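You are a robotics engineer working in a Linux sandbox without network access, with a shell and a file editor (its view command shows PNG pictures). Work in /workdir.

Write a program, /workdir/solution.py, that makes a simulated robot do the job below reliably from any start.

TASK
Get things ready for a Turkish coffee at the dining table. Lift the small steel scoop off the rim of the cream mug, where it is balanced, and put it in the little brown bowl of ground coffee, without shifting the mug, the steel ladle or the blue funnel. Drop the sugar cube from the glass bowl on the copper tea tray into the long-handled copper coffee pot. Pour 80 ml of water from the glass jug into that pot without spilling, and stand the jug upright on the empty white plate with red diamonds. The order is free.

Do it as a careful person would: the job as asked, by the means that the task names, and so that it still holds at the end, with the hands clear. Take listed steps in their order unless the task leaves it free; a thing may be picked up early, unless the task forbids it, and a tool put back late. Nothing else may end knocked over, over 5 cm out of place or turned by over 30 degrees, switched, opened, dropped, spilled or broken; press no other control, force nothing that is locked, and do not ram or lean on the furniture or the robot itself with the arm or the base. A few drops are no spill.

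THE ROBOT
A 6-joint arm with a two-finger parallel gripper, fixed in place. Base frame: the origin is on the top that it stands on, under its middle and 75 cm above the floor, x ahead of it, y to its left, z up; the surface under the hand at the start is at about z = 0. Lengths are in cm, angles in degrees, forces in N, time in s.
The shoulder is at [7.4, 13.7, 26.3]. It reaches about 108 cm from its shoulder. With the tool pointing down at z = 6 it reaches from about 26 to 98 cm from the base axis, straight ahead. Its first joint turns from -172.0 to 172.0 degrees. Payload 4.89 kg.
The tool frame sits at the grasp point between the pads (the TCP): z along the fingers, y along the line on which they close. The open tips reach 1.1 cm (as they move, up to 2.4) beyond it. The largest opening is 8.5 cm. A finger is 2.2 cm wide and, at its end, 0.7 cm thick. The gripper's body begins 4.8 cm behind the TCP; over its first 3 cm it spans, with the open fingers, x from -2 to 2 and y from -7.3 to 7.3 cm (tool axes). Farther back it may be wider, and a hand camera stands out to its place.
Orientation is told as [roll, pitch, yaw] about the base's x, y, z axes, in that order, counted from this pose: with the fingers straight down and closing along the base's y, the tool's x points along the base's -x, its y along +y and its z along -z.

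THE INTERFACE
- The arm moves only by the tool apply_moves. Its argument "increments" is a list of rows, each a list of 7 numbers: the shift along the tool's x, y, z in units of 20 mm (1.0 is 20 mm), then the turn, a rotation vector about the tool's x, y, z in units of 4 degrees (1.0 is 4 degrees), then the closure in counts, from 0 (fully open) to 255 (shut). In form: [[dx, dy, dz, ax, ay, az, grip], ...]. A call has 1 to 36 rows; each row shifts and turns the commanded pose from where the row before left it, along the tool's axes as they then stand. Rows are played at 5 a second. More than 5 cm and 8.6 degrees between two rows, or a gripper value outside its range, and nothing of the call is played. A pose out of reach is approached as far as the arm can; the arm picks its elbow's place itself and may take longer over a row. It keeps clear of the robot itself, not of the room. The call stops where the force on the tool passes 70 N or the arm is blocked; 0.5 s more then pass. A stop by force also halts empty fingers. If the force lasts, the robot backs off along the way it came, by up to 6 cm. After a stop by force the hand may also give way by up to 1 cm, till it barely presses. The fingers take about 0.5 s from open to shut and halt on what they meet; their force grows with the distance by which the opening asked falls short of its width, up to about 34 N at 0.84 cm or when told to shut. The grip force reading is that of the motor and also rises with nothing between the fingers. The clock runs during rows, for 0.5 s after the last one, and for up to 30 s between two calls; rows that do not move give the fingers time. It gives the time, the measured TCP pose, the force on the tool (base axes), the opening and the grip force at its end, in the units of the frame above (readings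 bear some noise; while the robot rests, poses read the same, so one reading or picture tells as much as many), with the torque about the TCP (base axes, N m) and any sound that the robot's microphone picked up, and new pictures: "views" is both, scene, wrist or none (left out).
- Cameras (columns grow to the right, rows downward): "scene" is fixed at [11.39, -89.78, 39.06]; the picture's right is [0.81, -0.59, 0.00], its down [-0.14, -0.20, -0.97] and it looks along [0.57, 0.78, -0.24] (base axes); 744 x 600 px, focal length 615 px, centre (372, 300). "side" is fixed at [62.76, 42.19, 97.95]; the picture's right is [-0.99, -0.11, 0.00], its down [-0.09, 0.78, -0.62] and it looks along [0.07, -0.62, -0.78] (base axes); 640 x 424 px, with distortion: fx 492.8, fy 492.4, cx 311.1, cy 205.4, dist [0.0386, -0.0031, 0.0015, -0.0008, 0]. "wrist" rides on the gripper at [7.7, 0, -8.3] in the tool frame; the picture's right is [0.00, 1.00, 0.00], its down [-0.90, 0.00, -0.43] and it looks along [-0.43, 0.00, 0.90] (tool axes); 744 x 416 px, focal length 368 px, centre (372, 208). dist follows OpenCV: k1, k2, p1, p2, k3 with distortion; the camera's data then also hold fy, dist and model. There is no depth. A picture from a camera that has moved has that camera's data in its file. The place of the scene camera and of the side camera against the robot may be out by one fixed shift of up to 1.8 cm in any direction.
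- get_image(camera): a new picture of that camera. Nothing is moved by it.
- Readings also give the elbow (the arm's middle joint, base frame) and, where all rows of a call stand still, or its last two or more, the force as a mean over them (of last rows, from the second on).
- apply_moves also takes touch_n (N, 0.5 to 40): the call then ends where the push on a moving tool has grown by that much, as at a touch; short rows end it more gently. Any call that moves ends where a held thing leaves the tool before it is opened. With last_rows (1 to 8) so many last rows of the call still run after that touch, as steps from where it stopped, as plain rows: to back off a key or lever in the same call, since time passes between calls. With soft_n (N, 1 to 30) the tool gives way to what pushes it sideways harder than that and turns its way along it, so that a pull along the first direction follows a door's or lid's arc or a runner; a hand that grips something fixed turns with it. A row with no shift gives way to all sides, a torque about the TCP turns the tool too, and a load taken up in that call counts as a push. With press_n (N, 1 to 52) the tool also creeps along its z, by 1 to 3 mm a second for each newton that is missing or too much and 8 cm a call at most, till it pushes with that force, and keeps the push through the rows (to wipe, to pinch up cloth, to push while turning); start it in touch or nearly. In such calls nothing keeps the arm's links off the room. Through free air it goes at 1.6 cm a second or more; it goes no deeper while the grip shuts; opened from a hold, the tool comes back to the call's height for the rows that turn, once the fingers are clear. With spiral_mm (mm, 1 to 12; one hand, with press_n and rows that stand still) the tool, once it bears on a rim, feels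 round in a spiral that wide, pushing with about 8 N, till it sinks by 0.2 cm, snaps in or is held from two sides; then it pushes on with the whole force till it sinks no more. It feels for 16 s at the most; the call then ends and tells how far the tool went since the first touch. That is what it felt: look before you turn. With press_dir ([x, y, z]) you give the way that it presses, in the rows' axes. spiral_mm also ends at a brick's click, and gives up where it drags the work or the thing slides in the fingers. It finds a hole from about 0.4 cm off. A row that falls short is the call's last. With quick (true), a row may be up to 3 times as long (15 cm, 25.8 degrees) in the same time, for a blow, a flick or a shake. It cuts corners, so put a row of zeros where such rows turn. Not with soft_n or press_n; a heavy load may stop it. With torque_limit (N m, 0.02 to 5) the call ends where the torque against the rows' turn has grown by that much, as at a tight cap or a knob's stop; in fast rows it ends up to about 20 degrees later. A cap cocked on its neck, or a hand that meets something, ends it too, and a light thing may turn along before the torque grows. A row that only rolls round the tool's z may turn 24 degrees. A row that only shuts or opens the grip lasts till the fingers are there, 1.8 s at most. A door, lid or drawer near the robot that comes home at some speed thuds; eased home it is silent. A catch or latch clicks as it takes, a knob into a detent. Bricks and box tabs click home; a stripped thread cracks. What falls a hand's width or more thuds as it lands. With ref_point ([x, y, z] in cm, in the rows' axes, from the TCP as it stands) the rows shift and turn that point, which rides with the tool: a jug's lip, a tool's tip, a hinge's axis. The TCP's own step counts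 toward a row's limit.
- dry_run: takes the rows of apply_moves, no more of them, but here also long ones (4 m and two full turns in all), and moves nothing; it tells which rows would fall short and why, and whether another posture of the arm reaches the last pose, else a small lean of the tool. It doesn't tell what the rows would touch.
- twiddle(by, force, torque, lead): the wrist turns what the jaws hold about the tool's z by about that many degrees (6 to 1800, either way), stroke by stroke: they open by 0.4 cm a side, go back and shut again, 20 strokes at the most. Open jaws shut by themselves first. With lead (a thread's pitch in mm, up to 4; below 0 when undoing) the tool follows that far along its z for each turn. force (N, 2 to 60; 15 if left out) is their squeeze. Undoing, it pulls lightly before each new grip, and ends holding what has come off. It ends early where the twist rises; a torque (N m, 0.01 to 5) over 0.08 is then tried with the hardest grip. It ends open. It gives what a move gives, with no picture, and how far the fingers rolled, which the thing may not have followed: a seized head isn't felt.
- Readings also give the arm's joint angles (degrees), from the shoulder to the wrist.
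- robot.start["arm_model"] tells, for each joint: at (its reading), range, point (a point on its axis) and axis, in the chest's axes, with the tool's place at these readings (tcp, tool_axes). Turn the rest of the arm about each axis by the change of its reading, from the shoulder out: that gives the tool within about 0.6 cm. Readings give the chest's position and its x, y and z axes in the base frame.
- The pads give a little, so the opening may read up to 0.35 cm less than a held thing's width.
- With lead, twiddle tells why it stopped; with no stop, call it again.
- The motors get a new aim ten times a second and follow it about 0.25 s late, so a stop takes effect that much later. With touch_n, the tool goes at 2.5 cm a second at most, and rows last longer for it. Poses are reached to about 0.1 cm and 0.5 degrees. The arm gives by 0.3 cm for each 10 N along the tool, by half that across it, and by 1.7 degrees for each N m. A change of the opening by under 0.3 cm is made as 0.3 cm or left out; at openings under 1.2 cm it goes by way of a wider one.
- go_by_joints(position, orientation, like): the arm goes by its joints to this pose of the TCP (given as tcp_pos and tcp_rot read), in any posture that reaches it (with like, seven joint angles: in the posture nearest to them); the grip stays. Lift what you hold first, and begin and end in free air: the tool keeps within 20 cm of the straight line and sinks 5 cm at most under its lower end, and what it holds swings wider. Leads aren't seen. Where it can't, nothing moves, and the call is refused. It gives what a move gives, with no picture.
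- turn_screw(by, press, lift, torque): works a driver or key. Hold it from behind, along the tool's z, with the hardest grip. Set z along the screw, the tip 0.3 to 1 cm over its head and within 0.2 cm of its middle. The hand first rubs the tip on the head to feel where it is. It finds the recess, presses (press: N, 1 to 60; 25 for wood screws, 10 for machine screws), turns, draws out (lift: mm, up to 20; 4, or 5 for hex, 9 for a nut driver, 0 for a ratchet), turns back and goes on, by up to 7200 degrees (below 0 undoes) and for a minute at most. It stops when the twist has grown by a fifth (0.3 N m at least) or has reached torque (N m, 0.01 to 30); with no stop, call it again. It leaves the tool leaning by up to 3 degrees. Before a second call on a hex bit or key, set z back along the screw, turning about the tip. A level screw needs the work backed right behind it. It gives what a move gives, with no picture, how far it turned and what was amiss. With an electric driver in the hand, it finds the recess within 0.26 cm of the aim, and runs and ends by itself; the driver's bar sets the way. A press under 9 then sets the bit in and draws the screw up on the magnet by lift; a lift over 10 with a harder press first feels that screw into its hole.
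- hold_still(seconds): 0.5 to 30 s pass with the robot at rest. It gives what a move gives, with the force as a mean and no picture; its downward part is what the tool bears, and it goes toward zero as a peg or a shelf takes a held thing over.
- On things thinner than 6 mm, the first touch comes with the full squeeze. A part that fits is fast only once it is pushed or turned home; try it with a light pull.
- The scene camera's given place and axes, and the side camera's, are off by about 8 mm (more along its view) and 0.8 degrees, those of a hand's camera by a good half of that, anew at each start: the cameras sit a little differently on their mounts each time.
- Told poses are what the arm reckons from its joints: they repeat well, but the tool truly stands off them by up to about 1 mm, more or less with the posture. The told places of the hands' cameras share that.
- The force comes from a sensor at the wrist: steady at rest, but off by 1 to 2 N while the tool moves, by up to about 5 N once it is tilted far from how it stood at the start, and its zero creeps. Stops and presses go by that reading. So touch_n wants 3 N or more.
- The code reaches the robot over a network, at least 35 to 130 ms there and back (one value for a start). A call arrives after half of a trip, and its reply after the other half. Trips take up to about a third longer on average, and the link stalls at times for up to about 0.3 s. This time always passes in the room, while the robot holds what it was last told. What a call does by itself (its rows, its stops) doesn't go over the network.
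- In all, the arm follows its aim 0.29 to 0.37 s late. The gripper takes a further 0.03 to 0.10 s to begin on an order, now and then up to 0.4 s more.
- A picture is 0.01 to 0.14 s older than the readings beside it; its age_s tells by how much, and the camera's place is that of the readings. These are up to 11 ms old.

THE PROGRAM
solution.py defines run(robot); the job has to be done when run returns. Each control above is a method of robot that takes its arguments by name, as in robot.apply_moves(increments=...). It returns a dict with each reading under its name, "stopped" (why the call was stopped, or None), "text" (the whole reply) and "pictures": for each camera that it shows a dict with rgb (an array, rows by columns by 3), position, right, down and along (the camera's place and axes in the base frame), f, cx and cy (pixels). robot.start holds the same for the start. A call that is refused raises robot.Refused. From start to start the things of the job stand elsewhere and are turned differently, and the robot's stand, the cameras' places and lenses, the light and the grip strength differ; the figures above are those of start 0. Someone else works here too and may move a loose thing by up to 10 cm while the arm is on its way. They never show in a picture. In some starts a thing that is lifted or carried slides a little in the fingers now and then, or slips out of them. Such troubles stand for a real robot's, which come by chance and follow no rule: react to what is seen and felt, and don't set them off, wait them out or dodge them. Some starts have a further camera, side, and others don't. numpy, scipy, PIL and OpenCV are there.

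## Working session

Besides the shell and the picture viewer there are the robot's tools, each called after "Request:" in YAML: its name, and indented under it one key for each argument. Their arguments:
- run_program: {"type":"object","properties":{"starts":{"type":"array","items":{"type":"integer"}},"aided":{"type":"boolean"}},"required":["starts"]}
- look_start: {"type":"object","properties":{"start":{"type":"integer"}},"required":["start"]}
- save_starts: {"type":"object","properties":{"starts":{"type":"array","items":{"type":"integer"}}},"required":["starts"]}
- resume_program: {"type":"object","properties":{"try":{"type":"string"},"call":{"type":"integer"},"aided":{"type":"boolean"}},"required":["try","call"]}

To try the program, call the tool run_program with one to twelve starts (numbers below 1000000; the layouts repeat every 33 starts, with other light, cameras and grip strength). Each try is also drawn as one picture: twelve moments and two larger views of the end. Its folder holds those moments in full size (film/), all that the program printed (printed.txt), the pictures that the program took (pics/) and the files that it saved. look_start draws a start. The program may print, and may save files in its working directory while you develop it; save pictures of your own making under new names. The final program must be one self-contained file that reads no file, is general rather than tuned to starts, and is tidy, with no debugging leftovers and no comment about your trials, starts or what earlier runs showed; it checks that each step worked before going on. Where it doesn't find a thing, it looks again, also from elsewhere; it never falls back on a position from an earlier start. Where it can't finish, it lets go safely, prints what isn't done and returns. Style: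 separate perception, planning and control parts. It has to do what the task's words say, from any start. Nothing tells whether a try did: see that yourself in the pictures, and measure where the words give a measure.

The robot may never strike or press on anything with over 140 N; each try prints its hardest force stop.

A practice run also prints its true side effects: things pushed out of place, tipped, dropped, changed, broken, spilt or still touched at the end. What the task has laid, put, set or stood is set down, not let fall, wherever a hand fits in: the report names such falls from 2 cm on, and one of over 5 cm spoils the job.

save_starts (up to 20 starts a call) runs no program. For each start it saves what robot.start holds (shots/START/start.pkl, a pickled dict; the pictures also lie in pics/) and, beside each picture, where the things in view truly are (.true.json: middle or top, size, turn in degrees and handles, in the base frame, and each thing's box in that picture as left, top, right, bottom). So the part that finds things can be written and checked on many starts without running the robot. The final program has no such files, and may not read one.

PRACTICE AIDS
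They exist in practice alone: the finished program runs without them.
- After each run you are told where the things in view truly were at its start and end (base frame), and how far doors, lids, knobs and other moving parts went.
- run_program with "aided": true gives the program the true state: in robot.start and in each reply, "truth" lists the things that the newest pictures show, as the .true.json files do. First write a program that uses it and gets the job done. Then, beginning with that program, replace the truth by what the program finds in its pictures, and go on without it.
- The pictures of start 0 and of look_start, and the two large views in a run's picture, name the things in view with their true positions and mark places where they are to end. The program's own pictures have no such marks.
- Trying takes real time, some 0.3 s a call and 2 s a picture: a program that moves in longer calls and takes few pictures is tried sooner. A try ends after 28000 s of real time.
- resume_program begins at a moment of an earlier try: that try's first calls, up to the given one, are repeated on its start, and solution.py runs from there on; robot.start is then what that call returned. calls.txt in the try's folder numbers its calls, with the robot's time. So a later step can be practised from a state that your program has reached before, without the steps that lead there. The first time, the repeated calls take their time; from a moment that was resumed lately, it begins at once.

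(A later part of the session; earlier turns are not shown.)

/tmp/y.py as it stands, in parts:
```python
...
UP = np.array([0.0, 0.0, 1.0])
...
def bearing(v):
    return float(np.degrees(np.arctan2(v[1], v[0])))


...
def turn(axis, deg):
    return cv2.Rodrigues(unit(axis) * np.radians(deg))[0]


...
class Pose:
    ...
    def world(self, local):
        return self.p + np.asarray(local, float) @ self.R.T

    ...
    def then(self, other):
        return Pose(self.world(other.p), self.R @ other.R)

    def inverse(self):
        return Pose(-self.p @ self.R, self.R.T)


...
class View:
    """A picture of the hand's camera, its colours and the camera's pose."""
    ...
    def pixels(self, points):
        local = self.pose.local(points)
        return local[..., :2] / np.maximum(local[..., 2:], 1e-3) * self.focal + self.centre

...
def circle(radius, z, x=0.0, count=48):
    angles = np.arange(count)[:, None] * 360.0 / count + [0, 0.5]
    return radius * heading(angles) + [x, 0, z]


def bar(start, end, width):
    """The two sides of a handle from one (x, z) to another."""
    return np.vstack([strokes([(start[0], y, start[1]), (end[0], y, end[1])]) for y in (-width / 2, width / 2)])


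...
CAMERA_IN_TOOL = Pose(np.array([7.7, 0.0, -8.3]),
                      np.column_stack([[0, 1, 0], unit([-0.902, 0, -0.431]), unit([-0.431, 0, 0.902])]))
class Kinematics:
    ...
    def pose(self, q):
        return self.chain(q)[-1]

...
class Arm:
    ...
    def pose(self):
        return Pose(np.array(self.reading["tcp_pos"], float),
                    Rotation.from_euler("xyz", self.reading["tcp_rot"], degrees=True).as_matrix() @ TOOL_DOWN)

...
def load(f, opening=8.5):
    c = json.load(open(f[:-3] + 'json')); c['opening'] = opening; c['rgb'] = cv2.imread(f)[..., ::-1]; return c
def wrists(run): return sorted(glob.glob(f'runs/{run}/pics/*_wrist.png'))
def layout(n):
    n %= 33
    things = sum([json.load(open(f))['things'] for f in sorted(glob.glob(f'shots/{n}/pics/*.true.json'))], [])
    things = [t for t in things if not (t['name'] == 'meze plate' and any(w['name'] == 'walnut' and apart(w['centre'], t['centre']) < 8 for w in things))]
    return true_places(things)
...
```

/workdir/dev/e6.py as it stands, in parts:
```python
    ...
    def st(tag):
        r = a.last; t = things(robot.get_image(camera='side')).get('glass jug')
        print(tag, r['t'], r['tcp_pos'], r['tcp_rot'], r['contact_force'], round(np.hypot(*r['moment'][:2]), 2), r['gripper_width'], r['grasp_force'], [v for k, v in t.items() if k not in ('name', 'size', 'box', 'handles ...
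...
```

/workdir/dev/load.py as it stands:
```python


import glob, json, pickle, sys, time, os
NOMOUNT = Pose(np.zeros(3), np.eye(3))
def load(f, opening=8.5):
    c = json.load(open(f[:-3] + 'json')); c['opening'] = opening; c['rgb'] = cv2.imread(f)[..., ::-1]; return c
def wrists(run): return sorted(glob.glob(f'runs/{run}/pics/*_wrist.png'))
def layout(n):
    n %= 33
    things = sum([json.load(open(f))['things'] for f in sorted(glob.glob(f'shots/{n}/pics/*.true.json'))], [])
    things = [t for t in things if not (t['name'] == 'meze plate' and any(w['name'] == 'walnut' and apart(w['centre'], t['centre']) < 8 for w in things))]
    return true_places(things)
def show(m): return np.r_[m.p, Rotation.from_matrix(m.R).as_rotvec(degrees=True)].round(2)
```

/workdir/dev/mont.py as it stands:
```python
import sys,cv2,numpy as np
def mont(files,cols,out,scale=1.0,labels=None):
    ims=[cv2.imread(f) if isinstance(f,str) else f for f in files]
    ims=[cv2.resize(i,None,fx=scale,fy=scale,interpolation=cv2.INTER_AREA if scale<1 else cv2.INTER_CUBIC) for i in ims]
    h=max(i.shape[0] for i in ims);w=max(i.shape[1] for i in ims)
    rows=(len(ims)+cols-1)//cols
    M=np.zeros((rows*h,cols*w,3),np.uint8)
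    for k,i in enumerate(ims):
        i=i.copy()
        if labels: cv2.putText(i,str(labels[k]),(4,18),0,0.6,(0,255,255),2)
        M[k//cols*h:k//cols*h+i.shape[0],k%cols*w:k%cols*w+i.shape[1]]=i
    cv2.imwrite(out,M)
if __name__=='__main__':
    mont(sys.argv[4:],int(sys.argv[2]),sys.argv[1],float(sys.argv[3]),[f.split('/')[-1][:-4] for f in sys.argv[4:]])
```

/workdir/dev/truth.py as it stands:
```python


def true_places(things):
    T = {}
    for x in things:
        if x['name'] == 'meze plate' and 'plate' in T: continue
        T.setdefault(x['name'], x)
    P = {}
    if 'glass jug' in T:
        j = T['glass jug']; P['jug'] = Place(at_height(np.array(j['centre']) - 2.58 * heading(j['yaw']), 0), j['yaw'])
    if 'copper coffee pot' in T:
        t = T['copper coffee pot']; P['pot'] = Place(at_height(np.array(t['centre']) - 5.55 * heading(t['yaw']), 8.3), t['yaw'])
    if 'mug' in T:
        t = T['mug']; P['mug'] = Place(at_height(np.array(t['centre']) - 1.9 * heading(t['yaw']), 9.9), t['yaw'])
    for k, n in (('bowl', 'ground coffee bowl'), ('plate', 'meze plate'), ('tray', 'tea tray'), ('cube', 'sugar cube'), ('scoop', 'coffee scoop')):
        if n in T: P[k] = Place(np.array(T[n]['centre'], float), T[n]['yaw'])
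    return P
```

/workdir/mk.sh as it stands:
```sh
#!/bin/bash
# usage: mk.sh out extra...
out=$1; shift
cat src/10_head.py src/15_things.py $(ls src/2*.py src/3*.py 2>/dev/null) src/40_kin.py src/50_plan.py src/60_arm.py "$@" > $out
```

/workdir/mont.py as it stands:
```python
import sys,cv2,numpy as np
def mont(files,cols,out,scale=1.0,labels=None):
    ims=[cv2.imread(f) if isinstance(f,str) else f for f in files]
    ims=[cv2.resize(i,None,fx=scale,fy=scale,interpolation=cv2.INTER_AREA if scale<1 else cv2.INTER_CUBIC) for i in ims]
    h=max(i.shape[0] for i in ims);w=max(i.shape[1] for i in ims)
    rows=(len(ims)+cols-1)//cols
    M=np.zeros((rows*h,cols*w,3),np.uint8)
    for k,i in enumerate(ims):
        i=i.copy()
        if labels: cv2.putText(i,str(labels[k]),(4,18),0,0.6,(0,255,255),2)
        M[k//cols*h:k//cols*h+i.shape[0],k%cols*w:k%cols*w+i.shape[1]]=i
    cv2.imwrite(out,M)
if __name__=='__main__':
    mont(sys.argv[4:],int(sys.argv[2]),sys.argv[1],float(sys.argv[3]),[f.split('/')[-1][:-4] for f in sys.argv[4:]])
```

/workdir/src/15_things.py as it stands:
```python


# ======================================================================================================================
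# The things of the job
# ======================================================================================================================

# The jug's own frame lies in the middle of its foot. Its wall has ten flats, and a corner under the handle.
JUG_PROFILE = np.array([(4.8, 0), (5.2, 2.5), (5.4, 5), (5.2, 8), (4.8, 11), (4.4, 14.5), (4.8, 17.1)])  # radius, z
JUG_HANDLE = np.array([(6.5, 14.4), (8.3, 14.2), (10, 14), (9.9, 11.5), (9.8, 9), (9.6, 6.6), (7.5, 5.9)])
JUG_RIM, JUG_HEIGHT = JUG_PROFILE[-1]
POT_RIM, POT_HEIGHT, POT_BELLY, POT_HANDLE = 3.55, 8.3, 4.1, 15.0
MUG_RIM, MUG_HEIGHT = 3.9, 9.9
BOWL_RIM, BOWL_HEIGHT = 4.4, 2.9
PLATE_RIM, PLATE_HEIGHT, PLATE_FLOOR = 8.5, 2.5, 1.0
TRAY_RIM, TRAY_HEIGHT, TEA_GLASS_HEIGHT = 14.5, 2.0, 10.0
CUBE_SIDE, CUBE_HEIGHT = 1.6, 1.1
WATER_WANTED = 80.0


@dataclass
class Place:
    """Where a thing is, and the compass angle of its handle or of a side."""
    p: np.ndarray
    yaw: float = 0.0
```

View /workdir/v/a.png

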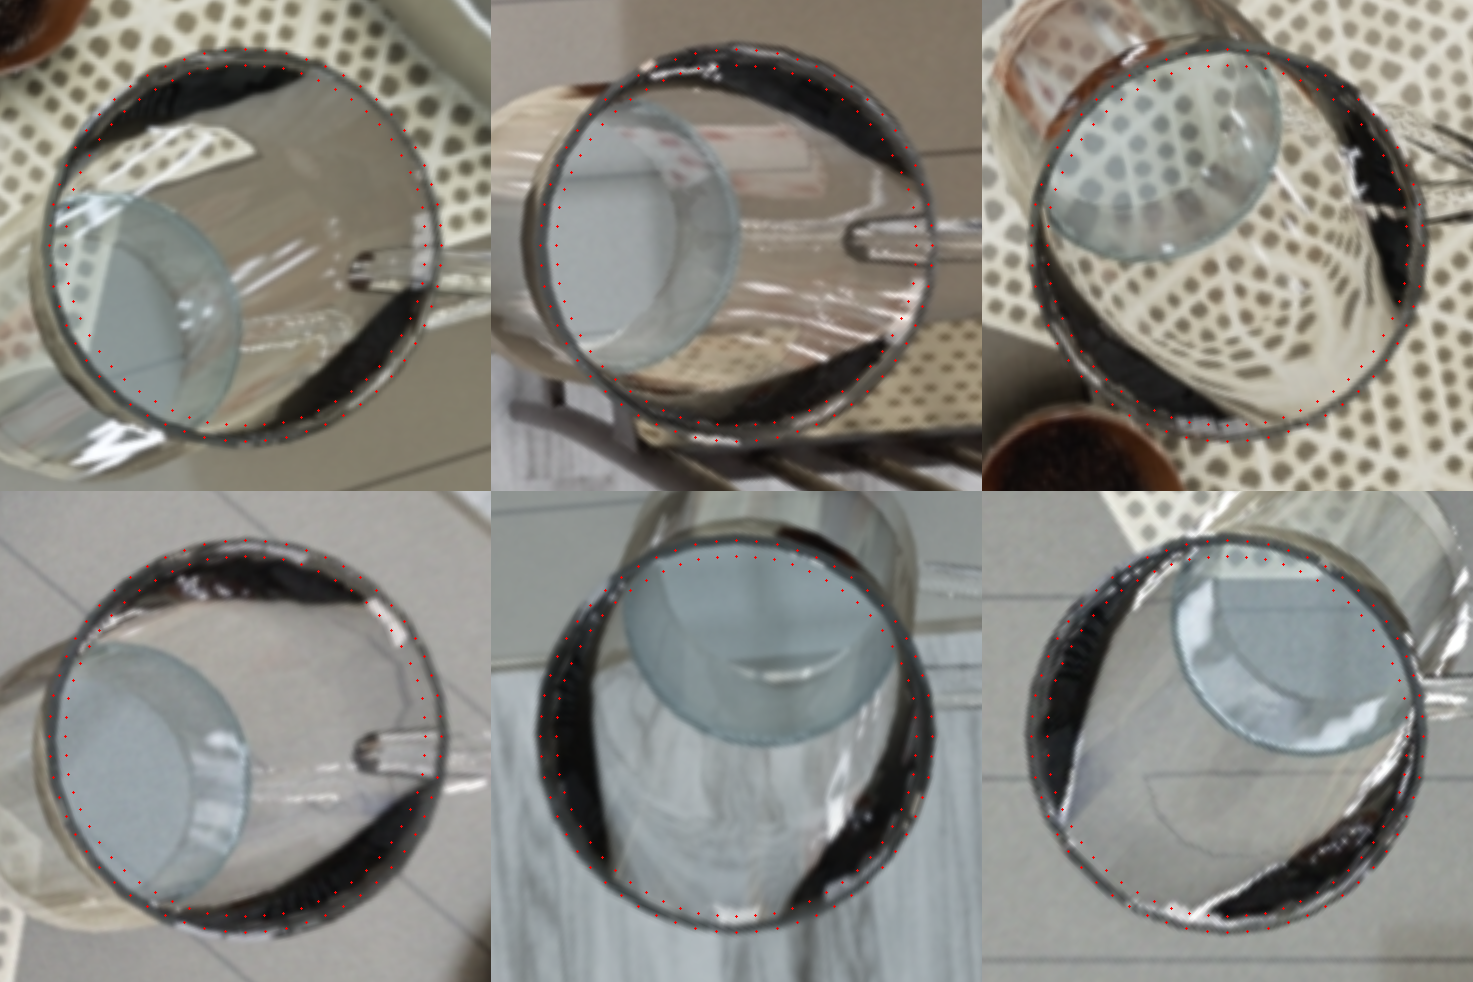

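```bash
cd /workdir && cat dev/e6.py | head -40; cat > /tmp/x4.py <<'EOF'
for n in range(33):
    P = layout(n); st = pickle.load(open(f'shots/{n}/start.pkl', 'rb'))
    print(n, ' '.join(f"{k}:{np.hypot(*P[k].p[:2]):.0f}/{bearing(P[k].p):.0f}" for k in ('jug', 'pot', 'mug', 'bowl', 'plate', 'tray') if k in P), round(st['tcp_pos'][2]), np.round(st['chest position'], 1).tolist())
EOF
./mk.sh /tmp/y.py dev/truth.py dev/load.py /tmp/x4.py && python3 /tmp/y.py
```

```text
def run(robot):
    a = Arm(robot); T = things(robot.start); k = a.kin
    j = T['glass jug']; J = at_height(np.array(j['centre']) - 2.58 * heading(j['yaw']), 0)
    t = T['copper coffee pot']; pot = at_height(np.array(t['centre']) - 5.55 * heading(t['yaw']), 8.3)
    plate = at_height(T['meze plate']['centre'], 0)
    def levels(C, tag):
        inward = unit(at_height(k.base - C, 0)); side = np.cross(inward, UP)
        a.look(at_height(C, 36), at_height(C, 15), tag + '_top')
        for s in (1, -1): a.look(at_height(C, 34) + 8 * s * side, at_height(C, 14), tag + '_side')
    levels(J, 'jug0')
    grip = Pose(np.array([4.35, 0, 12.8]), tool_axes([np.sin(np.radians(1)), 0, -1], np.array([1.0, 0, 0])))
    def jug(p, az): return Pose(p, turn(UP, az))
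    def st(tag):
        r = a.last; t = things(robot.get_image(camera='side')).get('glass jug')
        print(tag, r['t'], r['tcp_pos'], r['tcp_rot'], r['contact_force'], round(np.hypot(*r['moment'][:2]), 2), r['gripper_width'], r['grasp_force'], [v for k, v in t.items() if k not in ('name', 'size', 'box', 'handles')])
    da = j['yaw'] + 90; G = jug(J, da).then(grip)
    a.line(a.aim.shifted(5 * UP)); a.go(k.joints(G.shifted(12 * UP))); a.set_grip(150); a.line(G, 2, touch_n=6); a.set_grip(255, 3); st('shut')
    a.line(G.shifted(12 * UP), 2); st('up'); a.pic('held')
    az = 30
    def pour(th):
        R = turn(np.cross(heading(az), UP), th) @ turn(UP, az)
        z = max(pot[2] + 2.2, 5 + 17 * np.cos(np.radians(th)) + 1, pot[2] + 2.2 + (60 - th) * 0.25)
        return Pose(at_height(pot + 1.0 * heading(az), z) - R @ [-4.7, 0, 17.1], R).then(grip)
    for th in (0, 30, 60, 70, 80): print(th, pour(th).p.round(1), k.joints(pour(th), False).round(0))
    a.go(k.joints(pour(0)), step=3, swing=6); a.follow(sampled(lambda t: pour(60 * t), 3, 5)); st('60'); a.pic('held60')
    def watch(n):
        out = []
        for i in range(n):
            r = robot.hold_still(seconds=0.5); out.append((r['t'], r['mean force'][2]))
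        print('W', a.last['t'], a.last['tcp_rot'], out[0][0], out[-1][0], ' '.join('%d' % round((f - out[0][1]) * 102) for _, f in out))
    for th, n in ((63, 5), (66, 8), (69, 25), (72, 25), (75, 25)):
        a.follow([pour(th)]); watch(2); a.pic('flow', 'scene'); watch(n); st(th)
    a.pic('held75')
    a.follow(sampled(lambda t: pour(75 * (1 - t)), 3, 5)); st('back')
    P = jug(plate + 0.7 * UP, 140).then(grip); a.line(a.aim.shifted(4 * UP), 2)
    a.go(k.joints(P.shifted(13 * UP)), step=3, swing=6); a.line(P.shifted(1.5 * UP), 2)
    for i in range(7):
        a.follow([a.aim.shifted(-0.3 * UP)]); print(a.last['tcp_pos'], a.last['contact_force'])
        if a.last['contact_force'][2] > -2: break
    st('down'); a.set_grip(150, 3); a.line(a.aim.shifted(14 * UP), 2); st('left')
0 jug:81/-3 pot:88/-29 mug:104/-14 bowl:86/-19 plate:52/-2 37 [-0.0, -0.0, 26.3]
1 jug:77/-8 pot:88/-29 mug:104/-14 bowl:82/-19 plate:40/4 35 [0.0, 0.0, 26.3]
2 jug:81/-6 pot:88/-29 mug:104/-14 bowl:87/-19 plate:39/2 tray:57/-34 35 [0.0, 0.0, 26.3]
3 jug:70/7 pot:88/-29 mug:104/-14 bowl:76/-23 plate:43/-4 34 [0.0, -0.0, 26.3]
4 jug:81/3 pot:88/-29 mug:104/-14 bowl:78/-14 plate:45/-5 40 [-0.0, -0.0, 26.3]
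5 jug:84/6 pot:88/-29 mug:103/-15 bowl:82/-11 plate:59/3 tray:57/-34 34 [-0.0, -0.0, 26.3]
6 jug:77/2 pot:88/-29 mug:104/-14 bowl:85/-20 plate:57/-1 tray:57/-34 35 [0.0, 0.0, 26.3]
7 jug:86/3 pot:88/-29 mug:104/-14 bowl:65/-9 plate:41/-6 41 [-0.0, -0.0, 26.3]
8 jug:74/-5 pot:88/-29 mug:104/-14 bowl:83/-20 plate:50/-4 37 [-0.0, -0.0, 26.3]
9 jug:72/-16 pot:88/-29 mug:104/-14 bowl:87/-10 plate:65/5 tray:57/-34 34 [-0.0, -0.0, 26.3]
10 jug:78/4 pot:88/-29 mug:104/-14 bowl:78/-14 plate:50/-5 35 [-0.0, 0.0, 26.3]
11 jug:84/4 pot:88/-29 mug:103/-15 bowl:83/-14 plate:45/7 tray:57/-34 40 [-0.0, 0.0, 26.3]
12 jug:81/-1 pot:88/-29 mug:104/-14 bowl:85/-17 plate:53/-5 35 [-0.0, 0.0, 26.3]
13 jug:84/0 pot:88/-29 mug:104/-14 bowl:84/-15 plate:35/-11 tray:57/-34 38 [-0.0, 0.0, 26.3]
14 jug:81/1 pot:88/-29 mug:101/-12 bowl:77/-22 plate:59/1 33 [-0.0, -0.0, 26.3]
15 jug:74/-1 pot:88/-29 mug:104/-14 bowl:79/-21 plate:49/-6 35 [0.0, 0.0, 26.3]
16 jug:73/-0 pot:88/-29 mug:103/-12 bowl:81/-12 plate:36/6 35 [-0.0, -0.0, 26.3]
17 jug:90/1 pot:88/-29 mug:104/-14 bowl:81/-19 plate:51/3 38 [-0.0, 0.0, 26.3]
18 jug:77/4 pot:88/-29 mug:104/-14 bowl:83/-14 plate:43/-5 tray:57/-34 33 [-0.0, 0.0, 26.3]
19 jug:78/6 pot:88/-29 mug:104/-14 bowl:80/-16 plate:39/-7 43 [-0.0, 0.0, 26.3]
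20 jug:78/-8 pot:88/-29 mug:104/-14 bowl:87/-18 plate:48/-1 33 [-0.0, 0.0, 26.3]
21 jug:79/-0 pot:88/-29 mug:104/-14 bowl:72/-20 plate:54/4 tray:57/-34 34 [-0.0, 0.0, 26.3]
22 jug:65/6 pot:88/-29 mug:104/-14 bowl:81/-23 plate:43/-0 42 [-0.0, 0.0, 26.3]
23 jug:67/-13 pot:36/7 mug:43/-37 bowl:68/-28 plate:91/-2 35 [0.0, -0.0, 26.3]
24 jug:78/-0 pot:88/-29 mug:104/-14 bowl:88/-13 plate:44/2 tray:57/-34 42 [0.0, 0.0, 26.3]
25 jug:83/2 pot:88/-29 mug:104/-14 bowl:78/-19 plate:58/2 40 [-0.0, -0.0, 26.3]
26 jug:68/-8 pot:88/-29 mug:104/-14 bowl:89/-16 plate:41/-6 32 [0.0, -0.0, 26.3]
27 jug:81/-20 pot:36/7 mug:39/-39 bowl:58/-19 plate:98/0 36 [-0.0, 0.0, 26.3]
28 jug:77/-6 pot:88/-29 mug:104/-14 bowl:78/-19 plate:49/-6 tray:57/-34 36 [-0.0, -0.0, 26.3]
29 jug:66/-11 pot:44/15 mug:37/-22 bowl:46/-5 plate:103/8 38 [-0.0, -0.0, 26.3]
30 jug:79/-1 pot:88/-29 mug:104/-14 bowl:82/-18 plate:50/1 34 [0.0, 0.0, 26.3]
31 jug:76/-1 pot:88/-29 mug:105/-17 bowl:89/-21 plate:42/-4 40 [-0.0, -0.0, 26.3]
32 jug:72/-16 pot:88/-29 mug:104/-14 bowl:92/-19 plate:57/5 tray:57/-34 34 [-0.0, 0.0, 26.3]
```

```bash
cd /workdir && cat > /tmp/x4.py <<'EOF'
RIM = np.vstack([circle(4.85, 17.1, count=120), circle(4.6, 17.1, count=120)])
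ims = []
def draw(v, outline, pose, im, col):
    for p in v.pixels(pose.world(outline[:, 0])): 
        if abs(p).max() < 2000: cv2.circle(im, tuple(np.round(p).astype(int).tolist()), 2, col, -1)
for s in (1, 9, 23):
    fs = wrists(f'012_start{s}'); m = Pose(*pickle.load(open(f'dev/mount_012_start{s}.pkl', 'rb')))
    L = pickle.load(open(f'runs/012_start{s}/log.pkl', 'rb')); sh = [l for l in L if l['tag'] == 'shut'][0]; pinch = Pose(*sh['pinch']); handle = sh['handle']
    for i in (4, 10):
        c = load(fs[i], 0.5); v = View(c, m); tool = v.told.then(CAMERA_IN_TOOL.inverse()); jug = tool.then(pinch.inverse())
        im = c['rgb'][..., ::-1].copy(); im[v.clear == 0] //= 2
        draw(v, RIM, jug, im, (0, 0, 255)); draw(v, circle(4.4, 14.5, count=120), jug, im, (0, 255, 0))
        draw(v, np.vstack([bar((5, 14.6), (10, 14.1), 1.0)]), jug.then(Pose(np.zeros(3), turn(UP, handle))), im, (255, 0, 0))
        ims.append(im)
cv2.imwrite('v/a.png', np.vstack([np.hstack(ims[k:k + 2]) for k in (0, 2, 4)]))
EOF
./mk.sh /tmp/y.py dev/truth.py dev/load.py /tmp/x4.py && python3 /tmp/y.py; python3 mont.py v/b.png 2 0.8 $(ls runs/010_start0/pics/*_wrist.png | sed -n 2,5p)
```

```text
(no output)
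```

View /workdir/v/a.png

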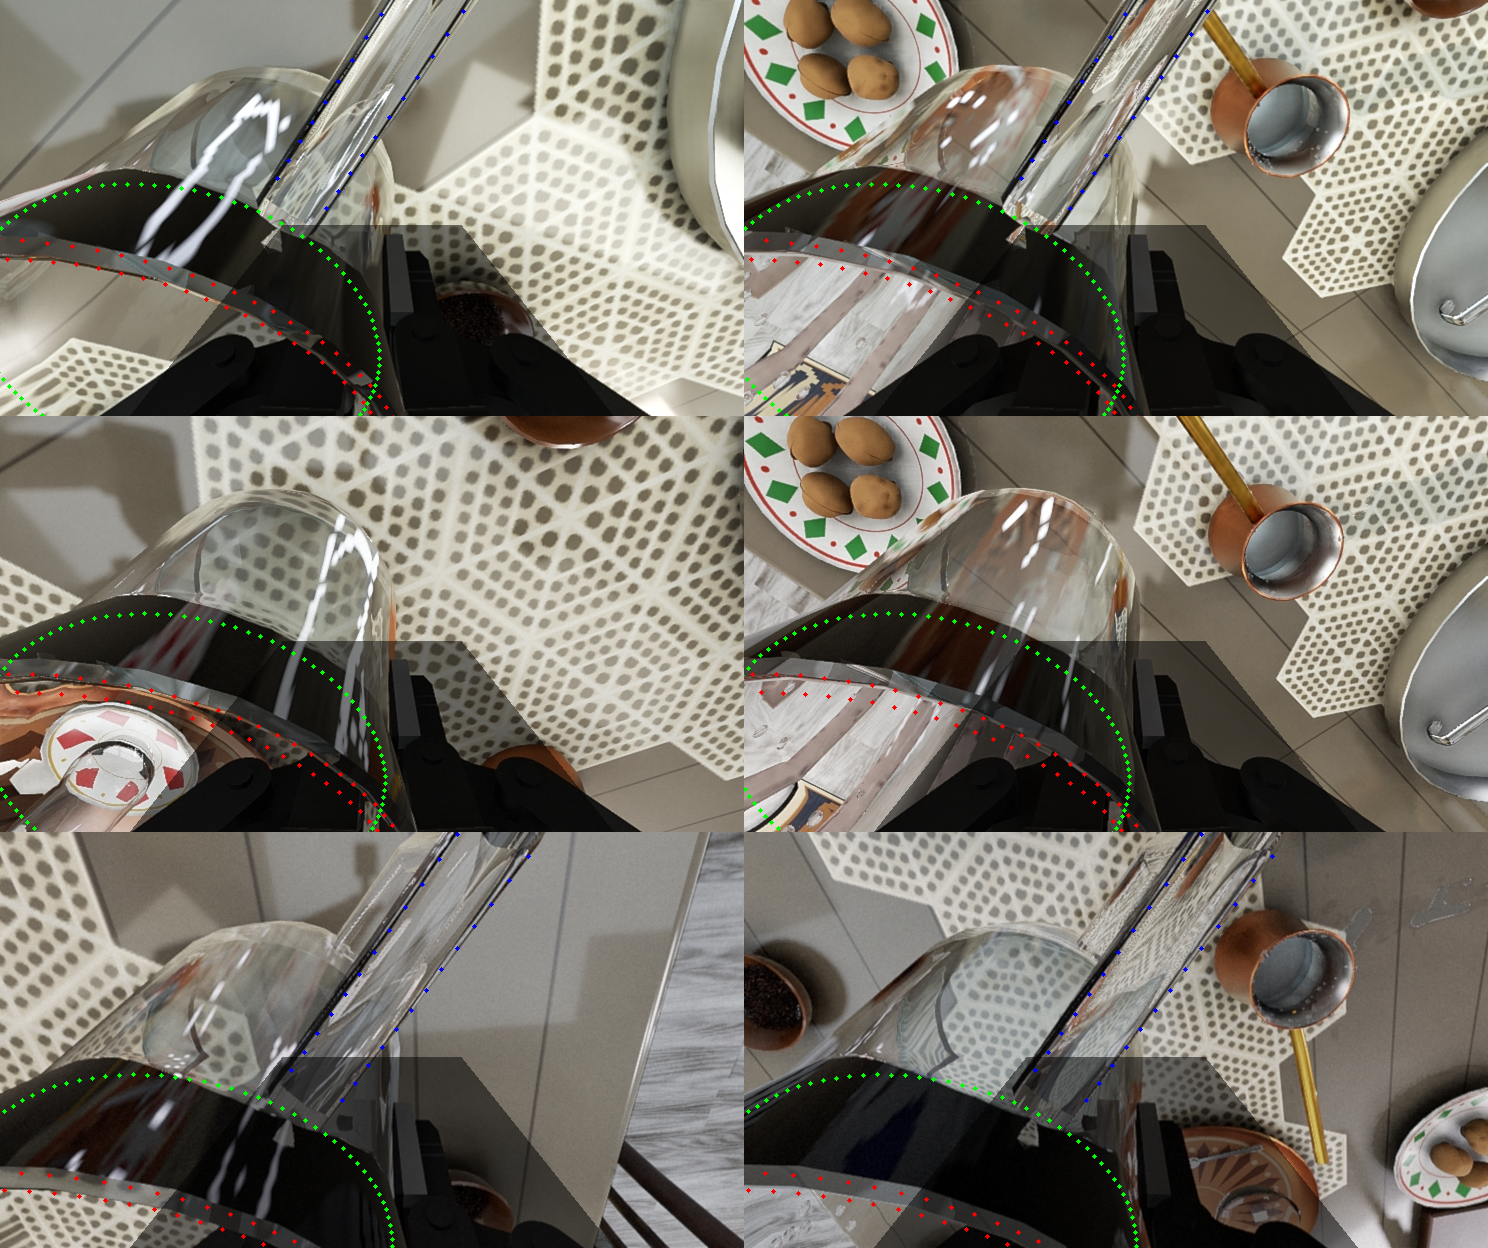

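View /workdir/v/b.png

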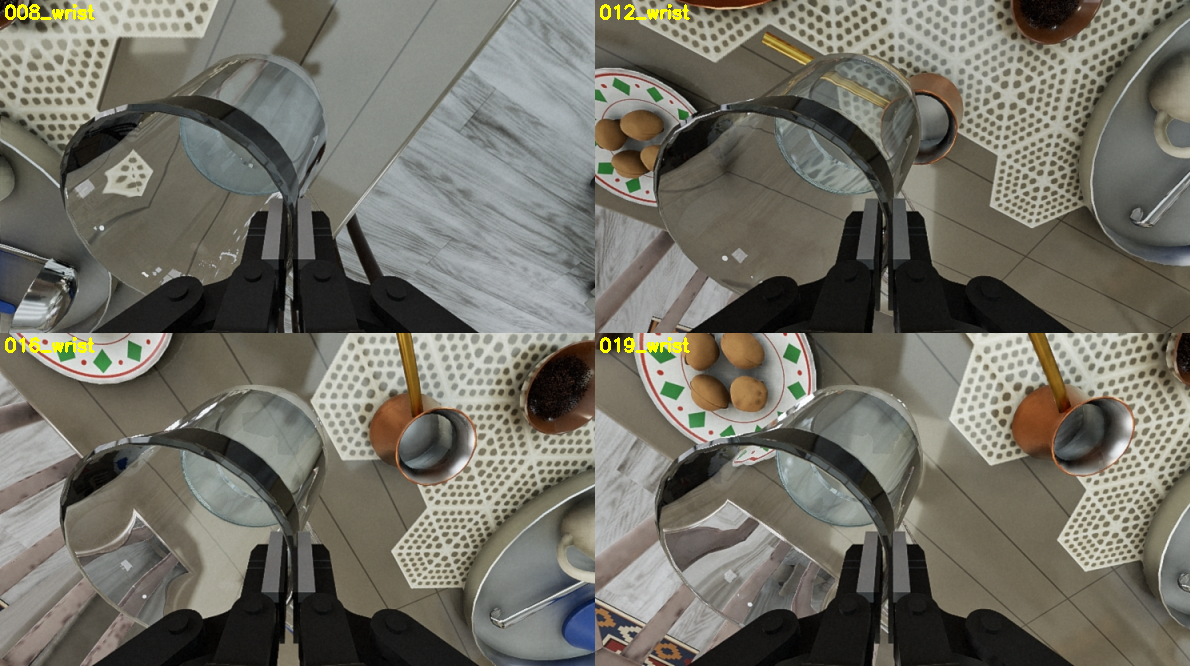

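```bash
cd /workdir && python3 - <<'EOF'
import json,glob
seen={}
for f in sorted(glob.glob('shots/2/pics/*.true.json'))+sorted(glob.glob('shots/5/pics/*.true.json')):
    for t in json.load(open(f))['things']:
        seen.setdefault((t['name'],tuple(round(x/10) for x in t.get('centre',[0]))),t)
for k,t in seen.items(): print({a:b for a,b in t.items() if a not in('box','handles')})
EOF
cat runs/010_start5/printed.txt | tail -22; python3 mont.py v/b.png 3 0.66 $(ls runs/010_start5/pics/*_wrist.png | tail -18)
```

```text
{'name': 'ladle', 'centre': [111.0, -27.0, 4.8], 'size': [30.9, 8.2, 8.7], 'yaw': 90.0, 'tilt': 0, 'foot_top_z': [0.4, 9.1]}
{'name': 'funnel', 'centre': [122.0, -26.0, 6.7], 'size': [13.5, 11.5, 12.5], 'yaw': 90.0, 'tilt': 0, 'foot_top_z': [0.4, 12.9]}
{'name': 'mug', 'centre': [101.0, -27.8, 5.2], 'size': [11.6, 7.8, 9.5], 'yaw': -90.0, 'tilt': 0, 'foot_top_z': [0.4, 9.9]}
{'name': 'coffee scoop', 'centre': [101.0, -24.3, 9.9], 'size': [13.0, 4.0, 1.7], 'yaw': 90.0, 'tilt': 9, 'foot_top_z': [8.0, 11.9]}
{'name': 'ground coffee bowl', 'centre': [82.5, -28.3, 1.5], 'size': [9.0, 8.6, 2.9], 'yaw': -56.0, 'tilt': 0, 'foot_top_z': [0.0, 2.9]}
{'name': 'sugar cube', 'centre': [46.1, -39.4, 1.5], 'size': [1.6, 1.6, 1.1], 'yaw': 4.0, 'tilt': 0, 'foot_top_z': [0.9, 2.0]}
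{'name': 'copper coffee pot', 'centre': [71.5, -43.0, 5.3], 'size': [19.3, 8.2, 10.5], 'yaw': 180.0, 'tilt': 0, 'foot_top_z': [0.0, 10.5]}
{'name': 'glass jug', 'centre': [81.8, -6.3, 8.5], 'size': [16.2, 10.5, 17.0], 'yaw': 70.0, 'tilt': 0, 'foot_top_z': [0.0, 17.0]}
{'name': 'meze plate', 'centre': [38.5, 1.4, 1.3], 'size': [17.0, 17.0, 2.5], 'yaw': 128.0, 'tilt': 0, 'foot_top_z': [0.0, 2.5]}
{'name': 'tea glass', 'centre': [53.0, -26.0, 5.6], 'size': [5.5, 5.5, 8.4], 'yaw': 0.0, 'tilt': 0, 'foot_top_z': [1.4, 9.8]}
{'name': 'tea glass', 'centre': [41.0, -26.0, 5.6], 'size': [5.5, 5.5, 8.4], 'yaw': 0.0, 'tilt': 0, 'foot_top_z': [1.4, 9.8]}
{'name': 'tea saucer', 'centre': [53.0, -26.0, 1.5], 'size': [10.4, 10.4, 2.2], 'yaw': 0.0, 'tilt': 0, 'foot_top_z': [0.4, 2.6]}
{'name': 'coffee mill crank', 'centre': [23.5, -31.0, 19.3], 'moves': 'turns', 'axis': [0.0, 0.0, -1.0], 'pivot': [23.5, -25.0, 16.0], 'now': -0.0, 'shut_open': [0.0, 360.0]}
{'name': 'tea spoon', 'centre': [55.5, -36.1, 0.6], 'size': [9.8, 1.7, 0.4], 'yaw': 90.0, 'tilt': 0, 'foot_top_z': [0.4, 0.8]}
{'name': 'tea tray', 'centre': [47.0, -32.0, 1.0], 'size': [29.0, 29.0, 2.0], 'yaw': 0.0, 'tilt': 0, 'foot_top_z': [0.0, 2.0]}
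{'name': 'tea saucer', 'centre': [41.0, -26.0, 1.5], 'size': [10.4, 10.4, 2.2], 'yaw': 0.0, 'tilt': 0, 'foot_top_z': [0.4, 2.6]}
{'name': 'coffee scoop', 'centre': [99.7, -28.7, 9.9], 'size': [13.0, 4.0, 1.7], 'yaw': -94.0, 'tilt': 9, 'foot_top_z': [8.0, 11.9]}
{'name': 'ground coffee bowl', 'centre': [80.7, -16.4, 1.5], 'size': [9.0, 8.6, 2.9], 'yaw': 24.0, 'tilt': 0, 'foot_top_z': [0.0, 2.9]}
{'name': 'glass jug', 'centre': [86.1, 8.5, 8.5], 'size': [16.2, 10.5, 17.0], 'yaw': 4.0, 'tilt': 0, 'foot_top_z': [0.0, 17.0]}
{'name': 'meze plate', 'centre': [58.6, 2.8, 1.3], 'size': [17.0, 17.0, 2.5], 'yaw': -161.0, 'tilt': 0, 'foot_top_z': [0.0, 2.5]}
{'name': 'sugar bowl', 'centre': [47.0, -38.5, 2.0], 'size': [10.0, 9.5, 3.2], 'yaw': 0.0, 'tilt': 0, 'foot_top_z': [0.4, 3.6]}
{'name': 'tea spoon', 'centre': [38.5, -36.1, 0.6], 'size': [9.8, 1.7, 0.4], 'yaw': 90.0, 'tilt': 0, 'foot_top_z': [0.4, 0.8]}
67.0 [0, 2, 4, 7, 6]
68.5 [0, 5, 9, 20, 20]
68.5 [0, 3, 3, 0, -7, 0, -4, -1, 0, 0, 0, 1, 1, 3, 0]
over 182.8 [62.95, 2.81, 15.81] [0.8, -11.8, -89.8] [-0.1, 0.0, -7.9] 0.48 34.8 
touch True
down 184.7 [63.01, 2.82, 14.51] [0.8, -11.8, -89.8] [-0.5, -0.2, -7.8] 0.48 34.6 
touch True
cube floor 215.3 [45.83, -39.39, 3.66] [-0.2, 0.3, 93.9] [0.8, 0.3, 1.5] 3.26 0.1 
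cube shut 217.8 [45.83, -39.38, 4.04] [-0.3, 0.3, 93.9] [0.7, 0.3, 0.4] 1.59 17.9 
cube up 219.9 [46.11, -39.36, 15.54] [0.0, -0.1, 93.9] [0.3, 0.3, 0.0] 1.59 17.6 
lean 18
touch False
scoop shut 244.5 [98.94, -33.47, 11.16] [17.4, -4.4, -95.6] [0.5, -0.2, 1.1] 1.04 37.0 
scoop up 246.2 [98.96, -33.4, 14.2] [17.4, -4.5, -95.6] [0.6, 0.3, 0.4] 1.04 36.7 
8.78 [-0.3, 0.1, 0.9]
8.38 [-0.6, 0.5, 0.5]
7.99 [-0.6, 0.0, 0.6]
7.53 [-0.6, 0.4, 0.1]
7.18 [-0.4, 0.1, 0.6]
6.82 [-0.8, -0.3, 1.9]
6.48 [-1.0, -0.2, 3.2]
scoop down 259.2 [75.81, -20.69, 6.48] [18.3, -32.2, -137.0] [-1.0, -0.2, 3.2] 1.04 37.3 
```

View /workdir/v/b.png

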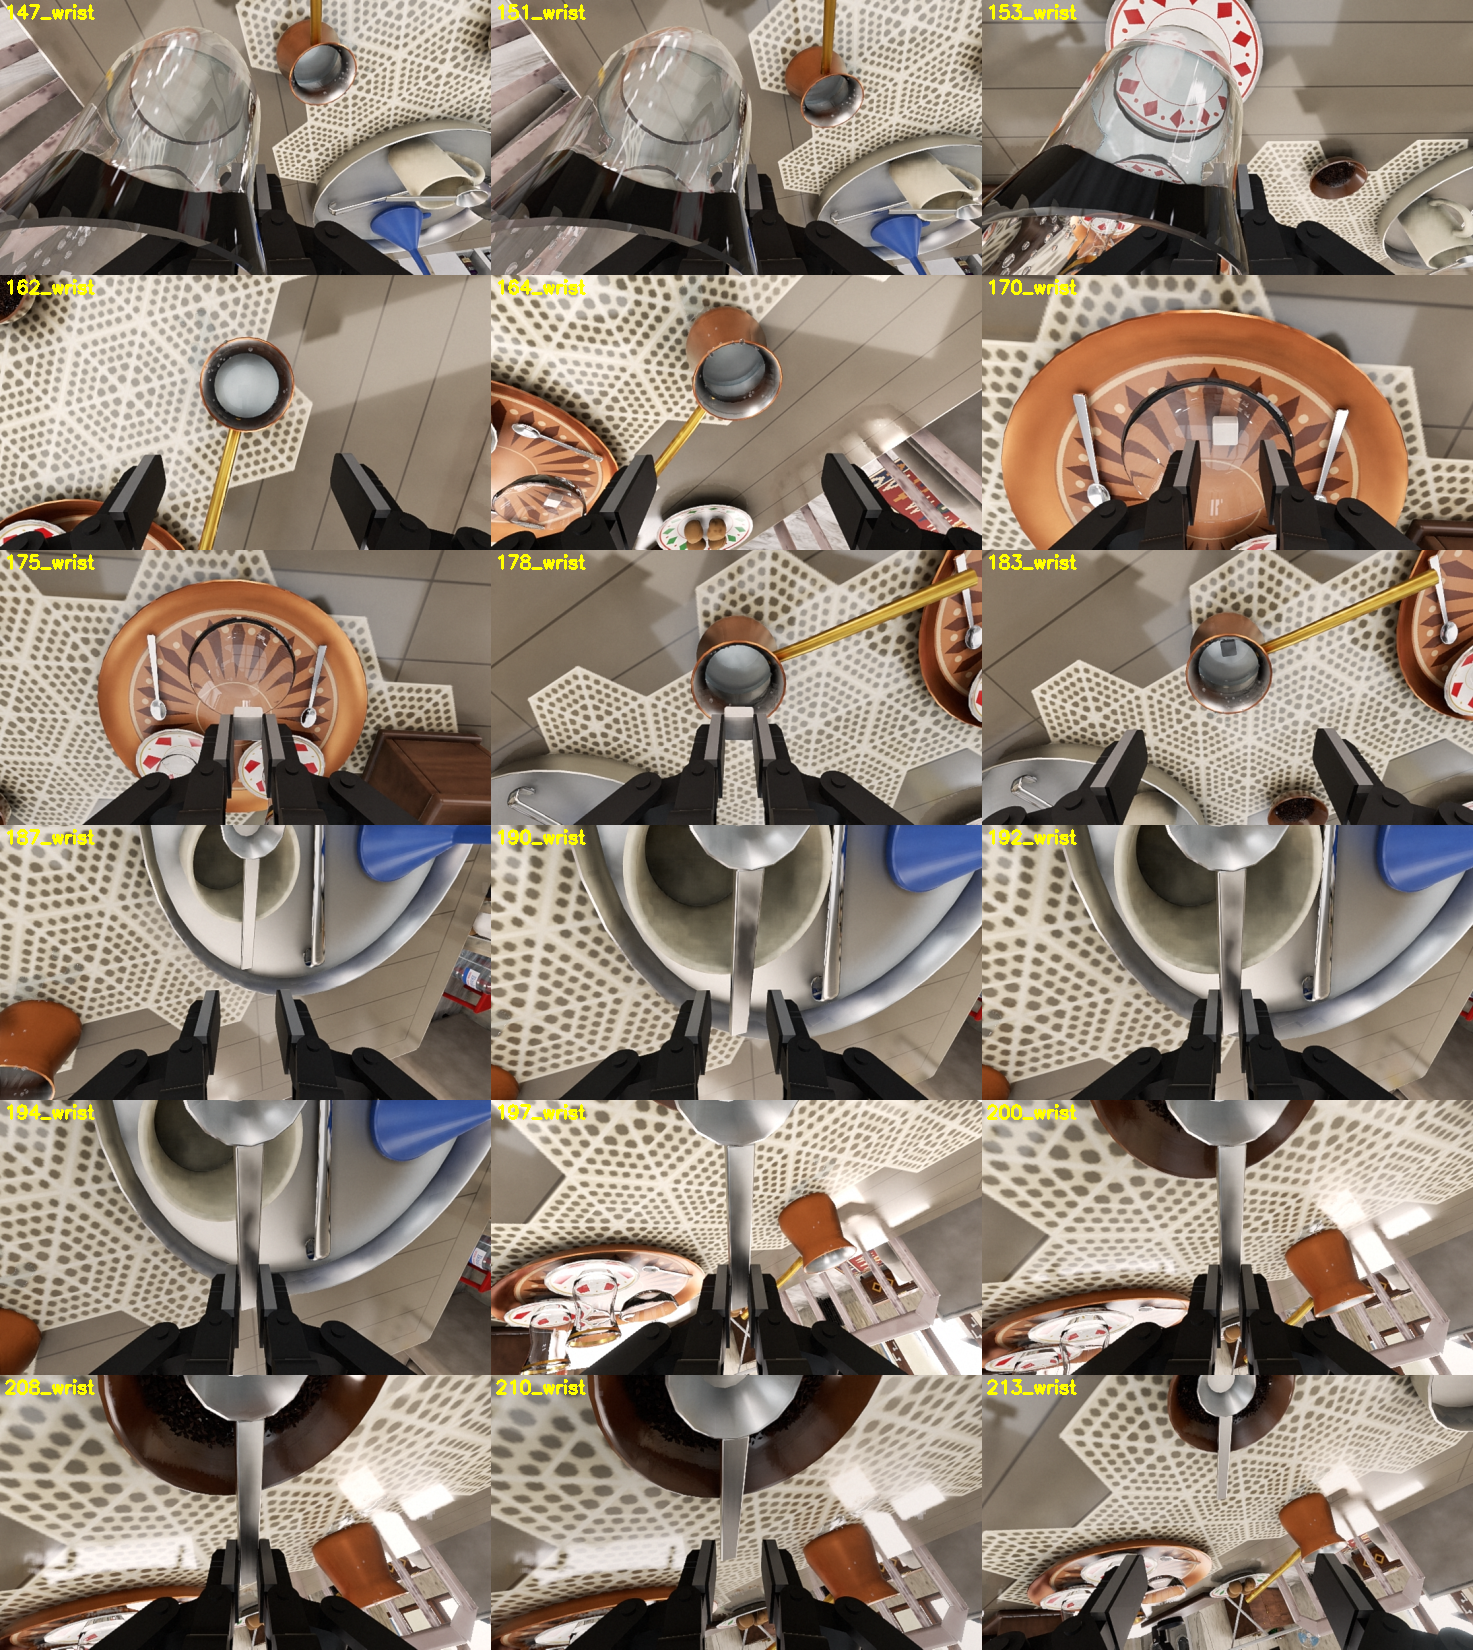

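```bash
cd /workdir && python3 dev/vol.py; cat runs/012_start0/printed.txt; python3 - <<'EOF'
import numpy as np
prof=np.array([(4.5,0.6),(4.9,2.5),(5.05,5),(4.9,8),(4.5,11),(4.05,14.5),(4.55,17.1)])
z=np.arange(0.6,17.1,0.02); r=np.interp(z,prof[:,1],prof[:,0])
print([(h, round(np.sum(np.pi*r[z<h]**2)*0.02)) for h in (4,5,6,7,8,9,10)])
EOF
sed -n 1,200p dev/e11.py; grep -n "" runs/010_start5/calls.txt | sed -n 150,175p | cut -c1-220
```

```text
52 760 15.3 108
55 711 17.8 118
58 653 20.7 128
61 587 23.7 137
64 513 25.0 141
67 438 24.9 140
70 364 24.1 135
73 294 22.9 128
76 227 21.4 119
79 166 19.4 108
82 111 17.2 93
85 63 14.4 77
weight 9.47 0.48 -54 [ 0.02  0.   -1.  ]
68 48.1 [55.59, -52.83, 48.76] [0, 2, 3]
68 51.3 [55.59, -52.83, 48.76] [0, -2, 1]
69 55.4 [55.52, -52.81, 48.87] [0, 0, 2]
69 58.6 [55.52, -52.81, 48.87] [0, -1, -2]
70 62.7 [55.39, -52.72, 49.05] [0, 3, 8]
70 66.1 [55.39, -52.72, 49.05] [0, 2, 6]
71.5 70.2 [55.23, -52.6, 49.22] [0, 6, 15]
71.5 73.4 [55.23, -52.6, 49.22] [0, 2, 5]
73.5 77.5 [55.1, -52.37, 49.43] [0, 8, 15]
73.5 80.7 [55.1, -52.37, 49.43] [0, 4, 9]
76.5 84.8 [54.76, -52.15, 49.78] [0, 15, 23]
76.5 88.0 [54.76, -52.15, 49.78] [0, 5, 7]
80.5 92.0 [54.32, -51.75, 50.22] [0, 18, 28]
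80.5 95.3 [54.32, -51.75, 50.23] [0, 1, 6]
[(4, 247), (5, 326), (6, 406), (7, 483), (8, 560), (9, 633), (10, 702)]
def run(robot):
    kin = Kinematics(robot.start); a = Arm(robot, kin)
    P = true_places(robot.start['truth']); P.pop('plate', 0); pl = Planner(kin, P)
    empty_pot(a, pl, P['pot'].p, P['pot'].yaw)
150:150 223.4 s get_image
151:151 224.9 s apply_moves
152:152 226.4 s apply_moves
153:153 228.2 s apply_moves
154:154 229.9 s apply_moves
155:155 230.0 s get_image
156:156 231.8 s apply_moves
157:157 239.0 s apply_moves
158:158 239.1 s get_image
159:159 240.4 s apply_moves
160:160 242.9 s apply_moves
161:161 243.0 s get_image
162:162 244.5 s apply_moves
163:163 244.6 s get_image
164:164 246.2 s apply_moves
165:165 246.2 s get_image
166:166 247.8 s apply_moves
167:167 250.8 s apply_moves
168:168 250.9 s get_image
169:169 252.5 s apply_moves
170:170 252.5 s get_image
171:171 253.5 s apply_moves
172:172 254.4 s apply_moves
173:173 255.4 s apply_moves
174:174 256.3 s apply_moves
175:175 257.3 s apply_moves
```

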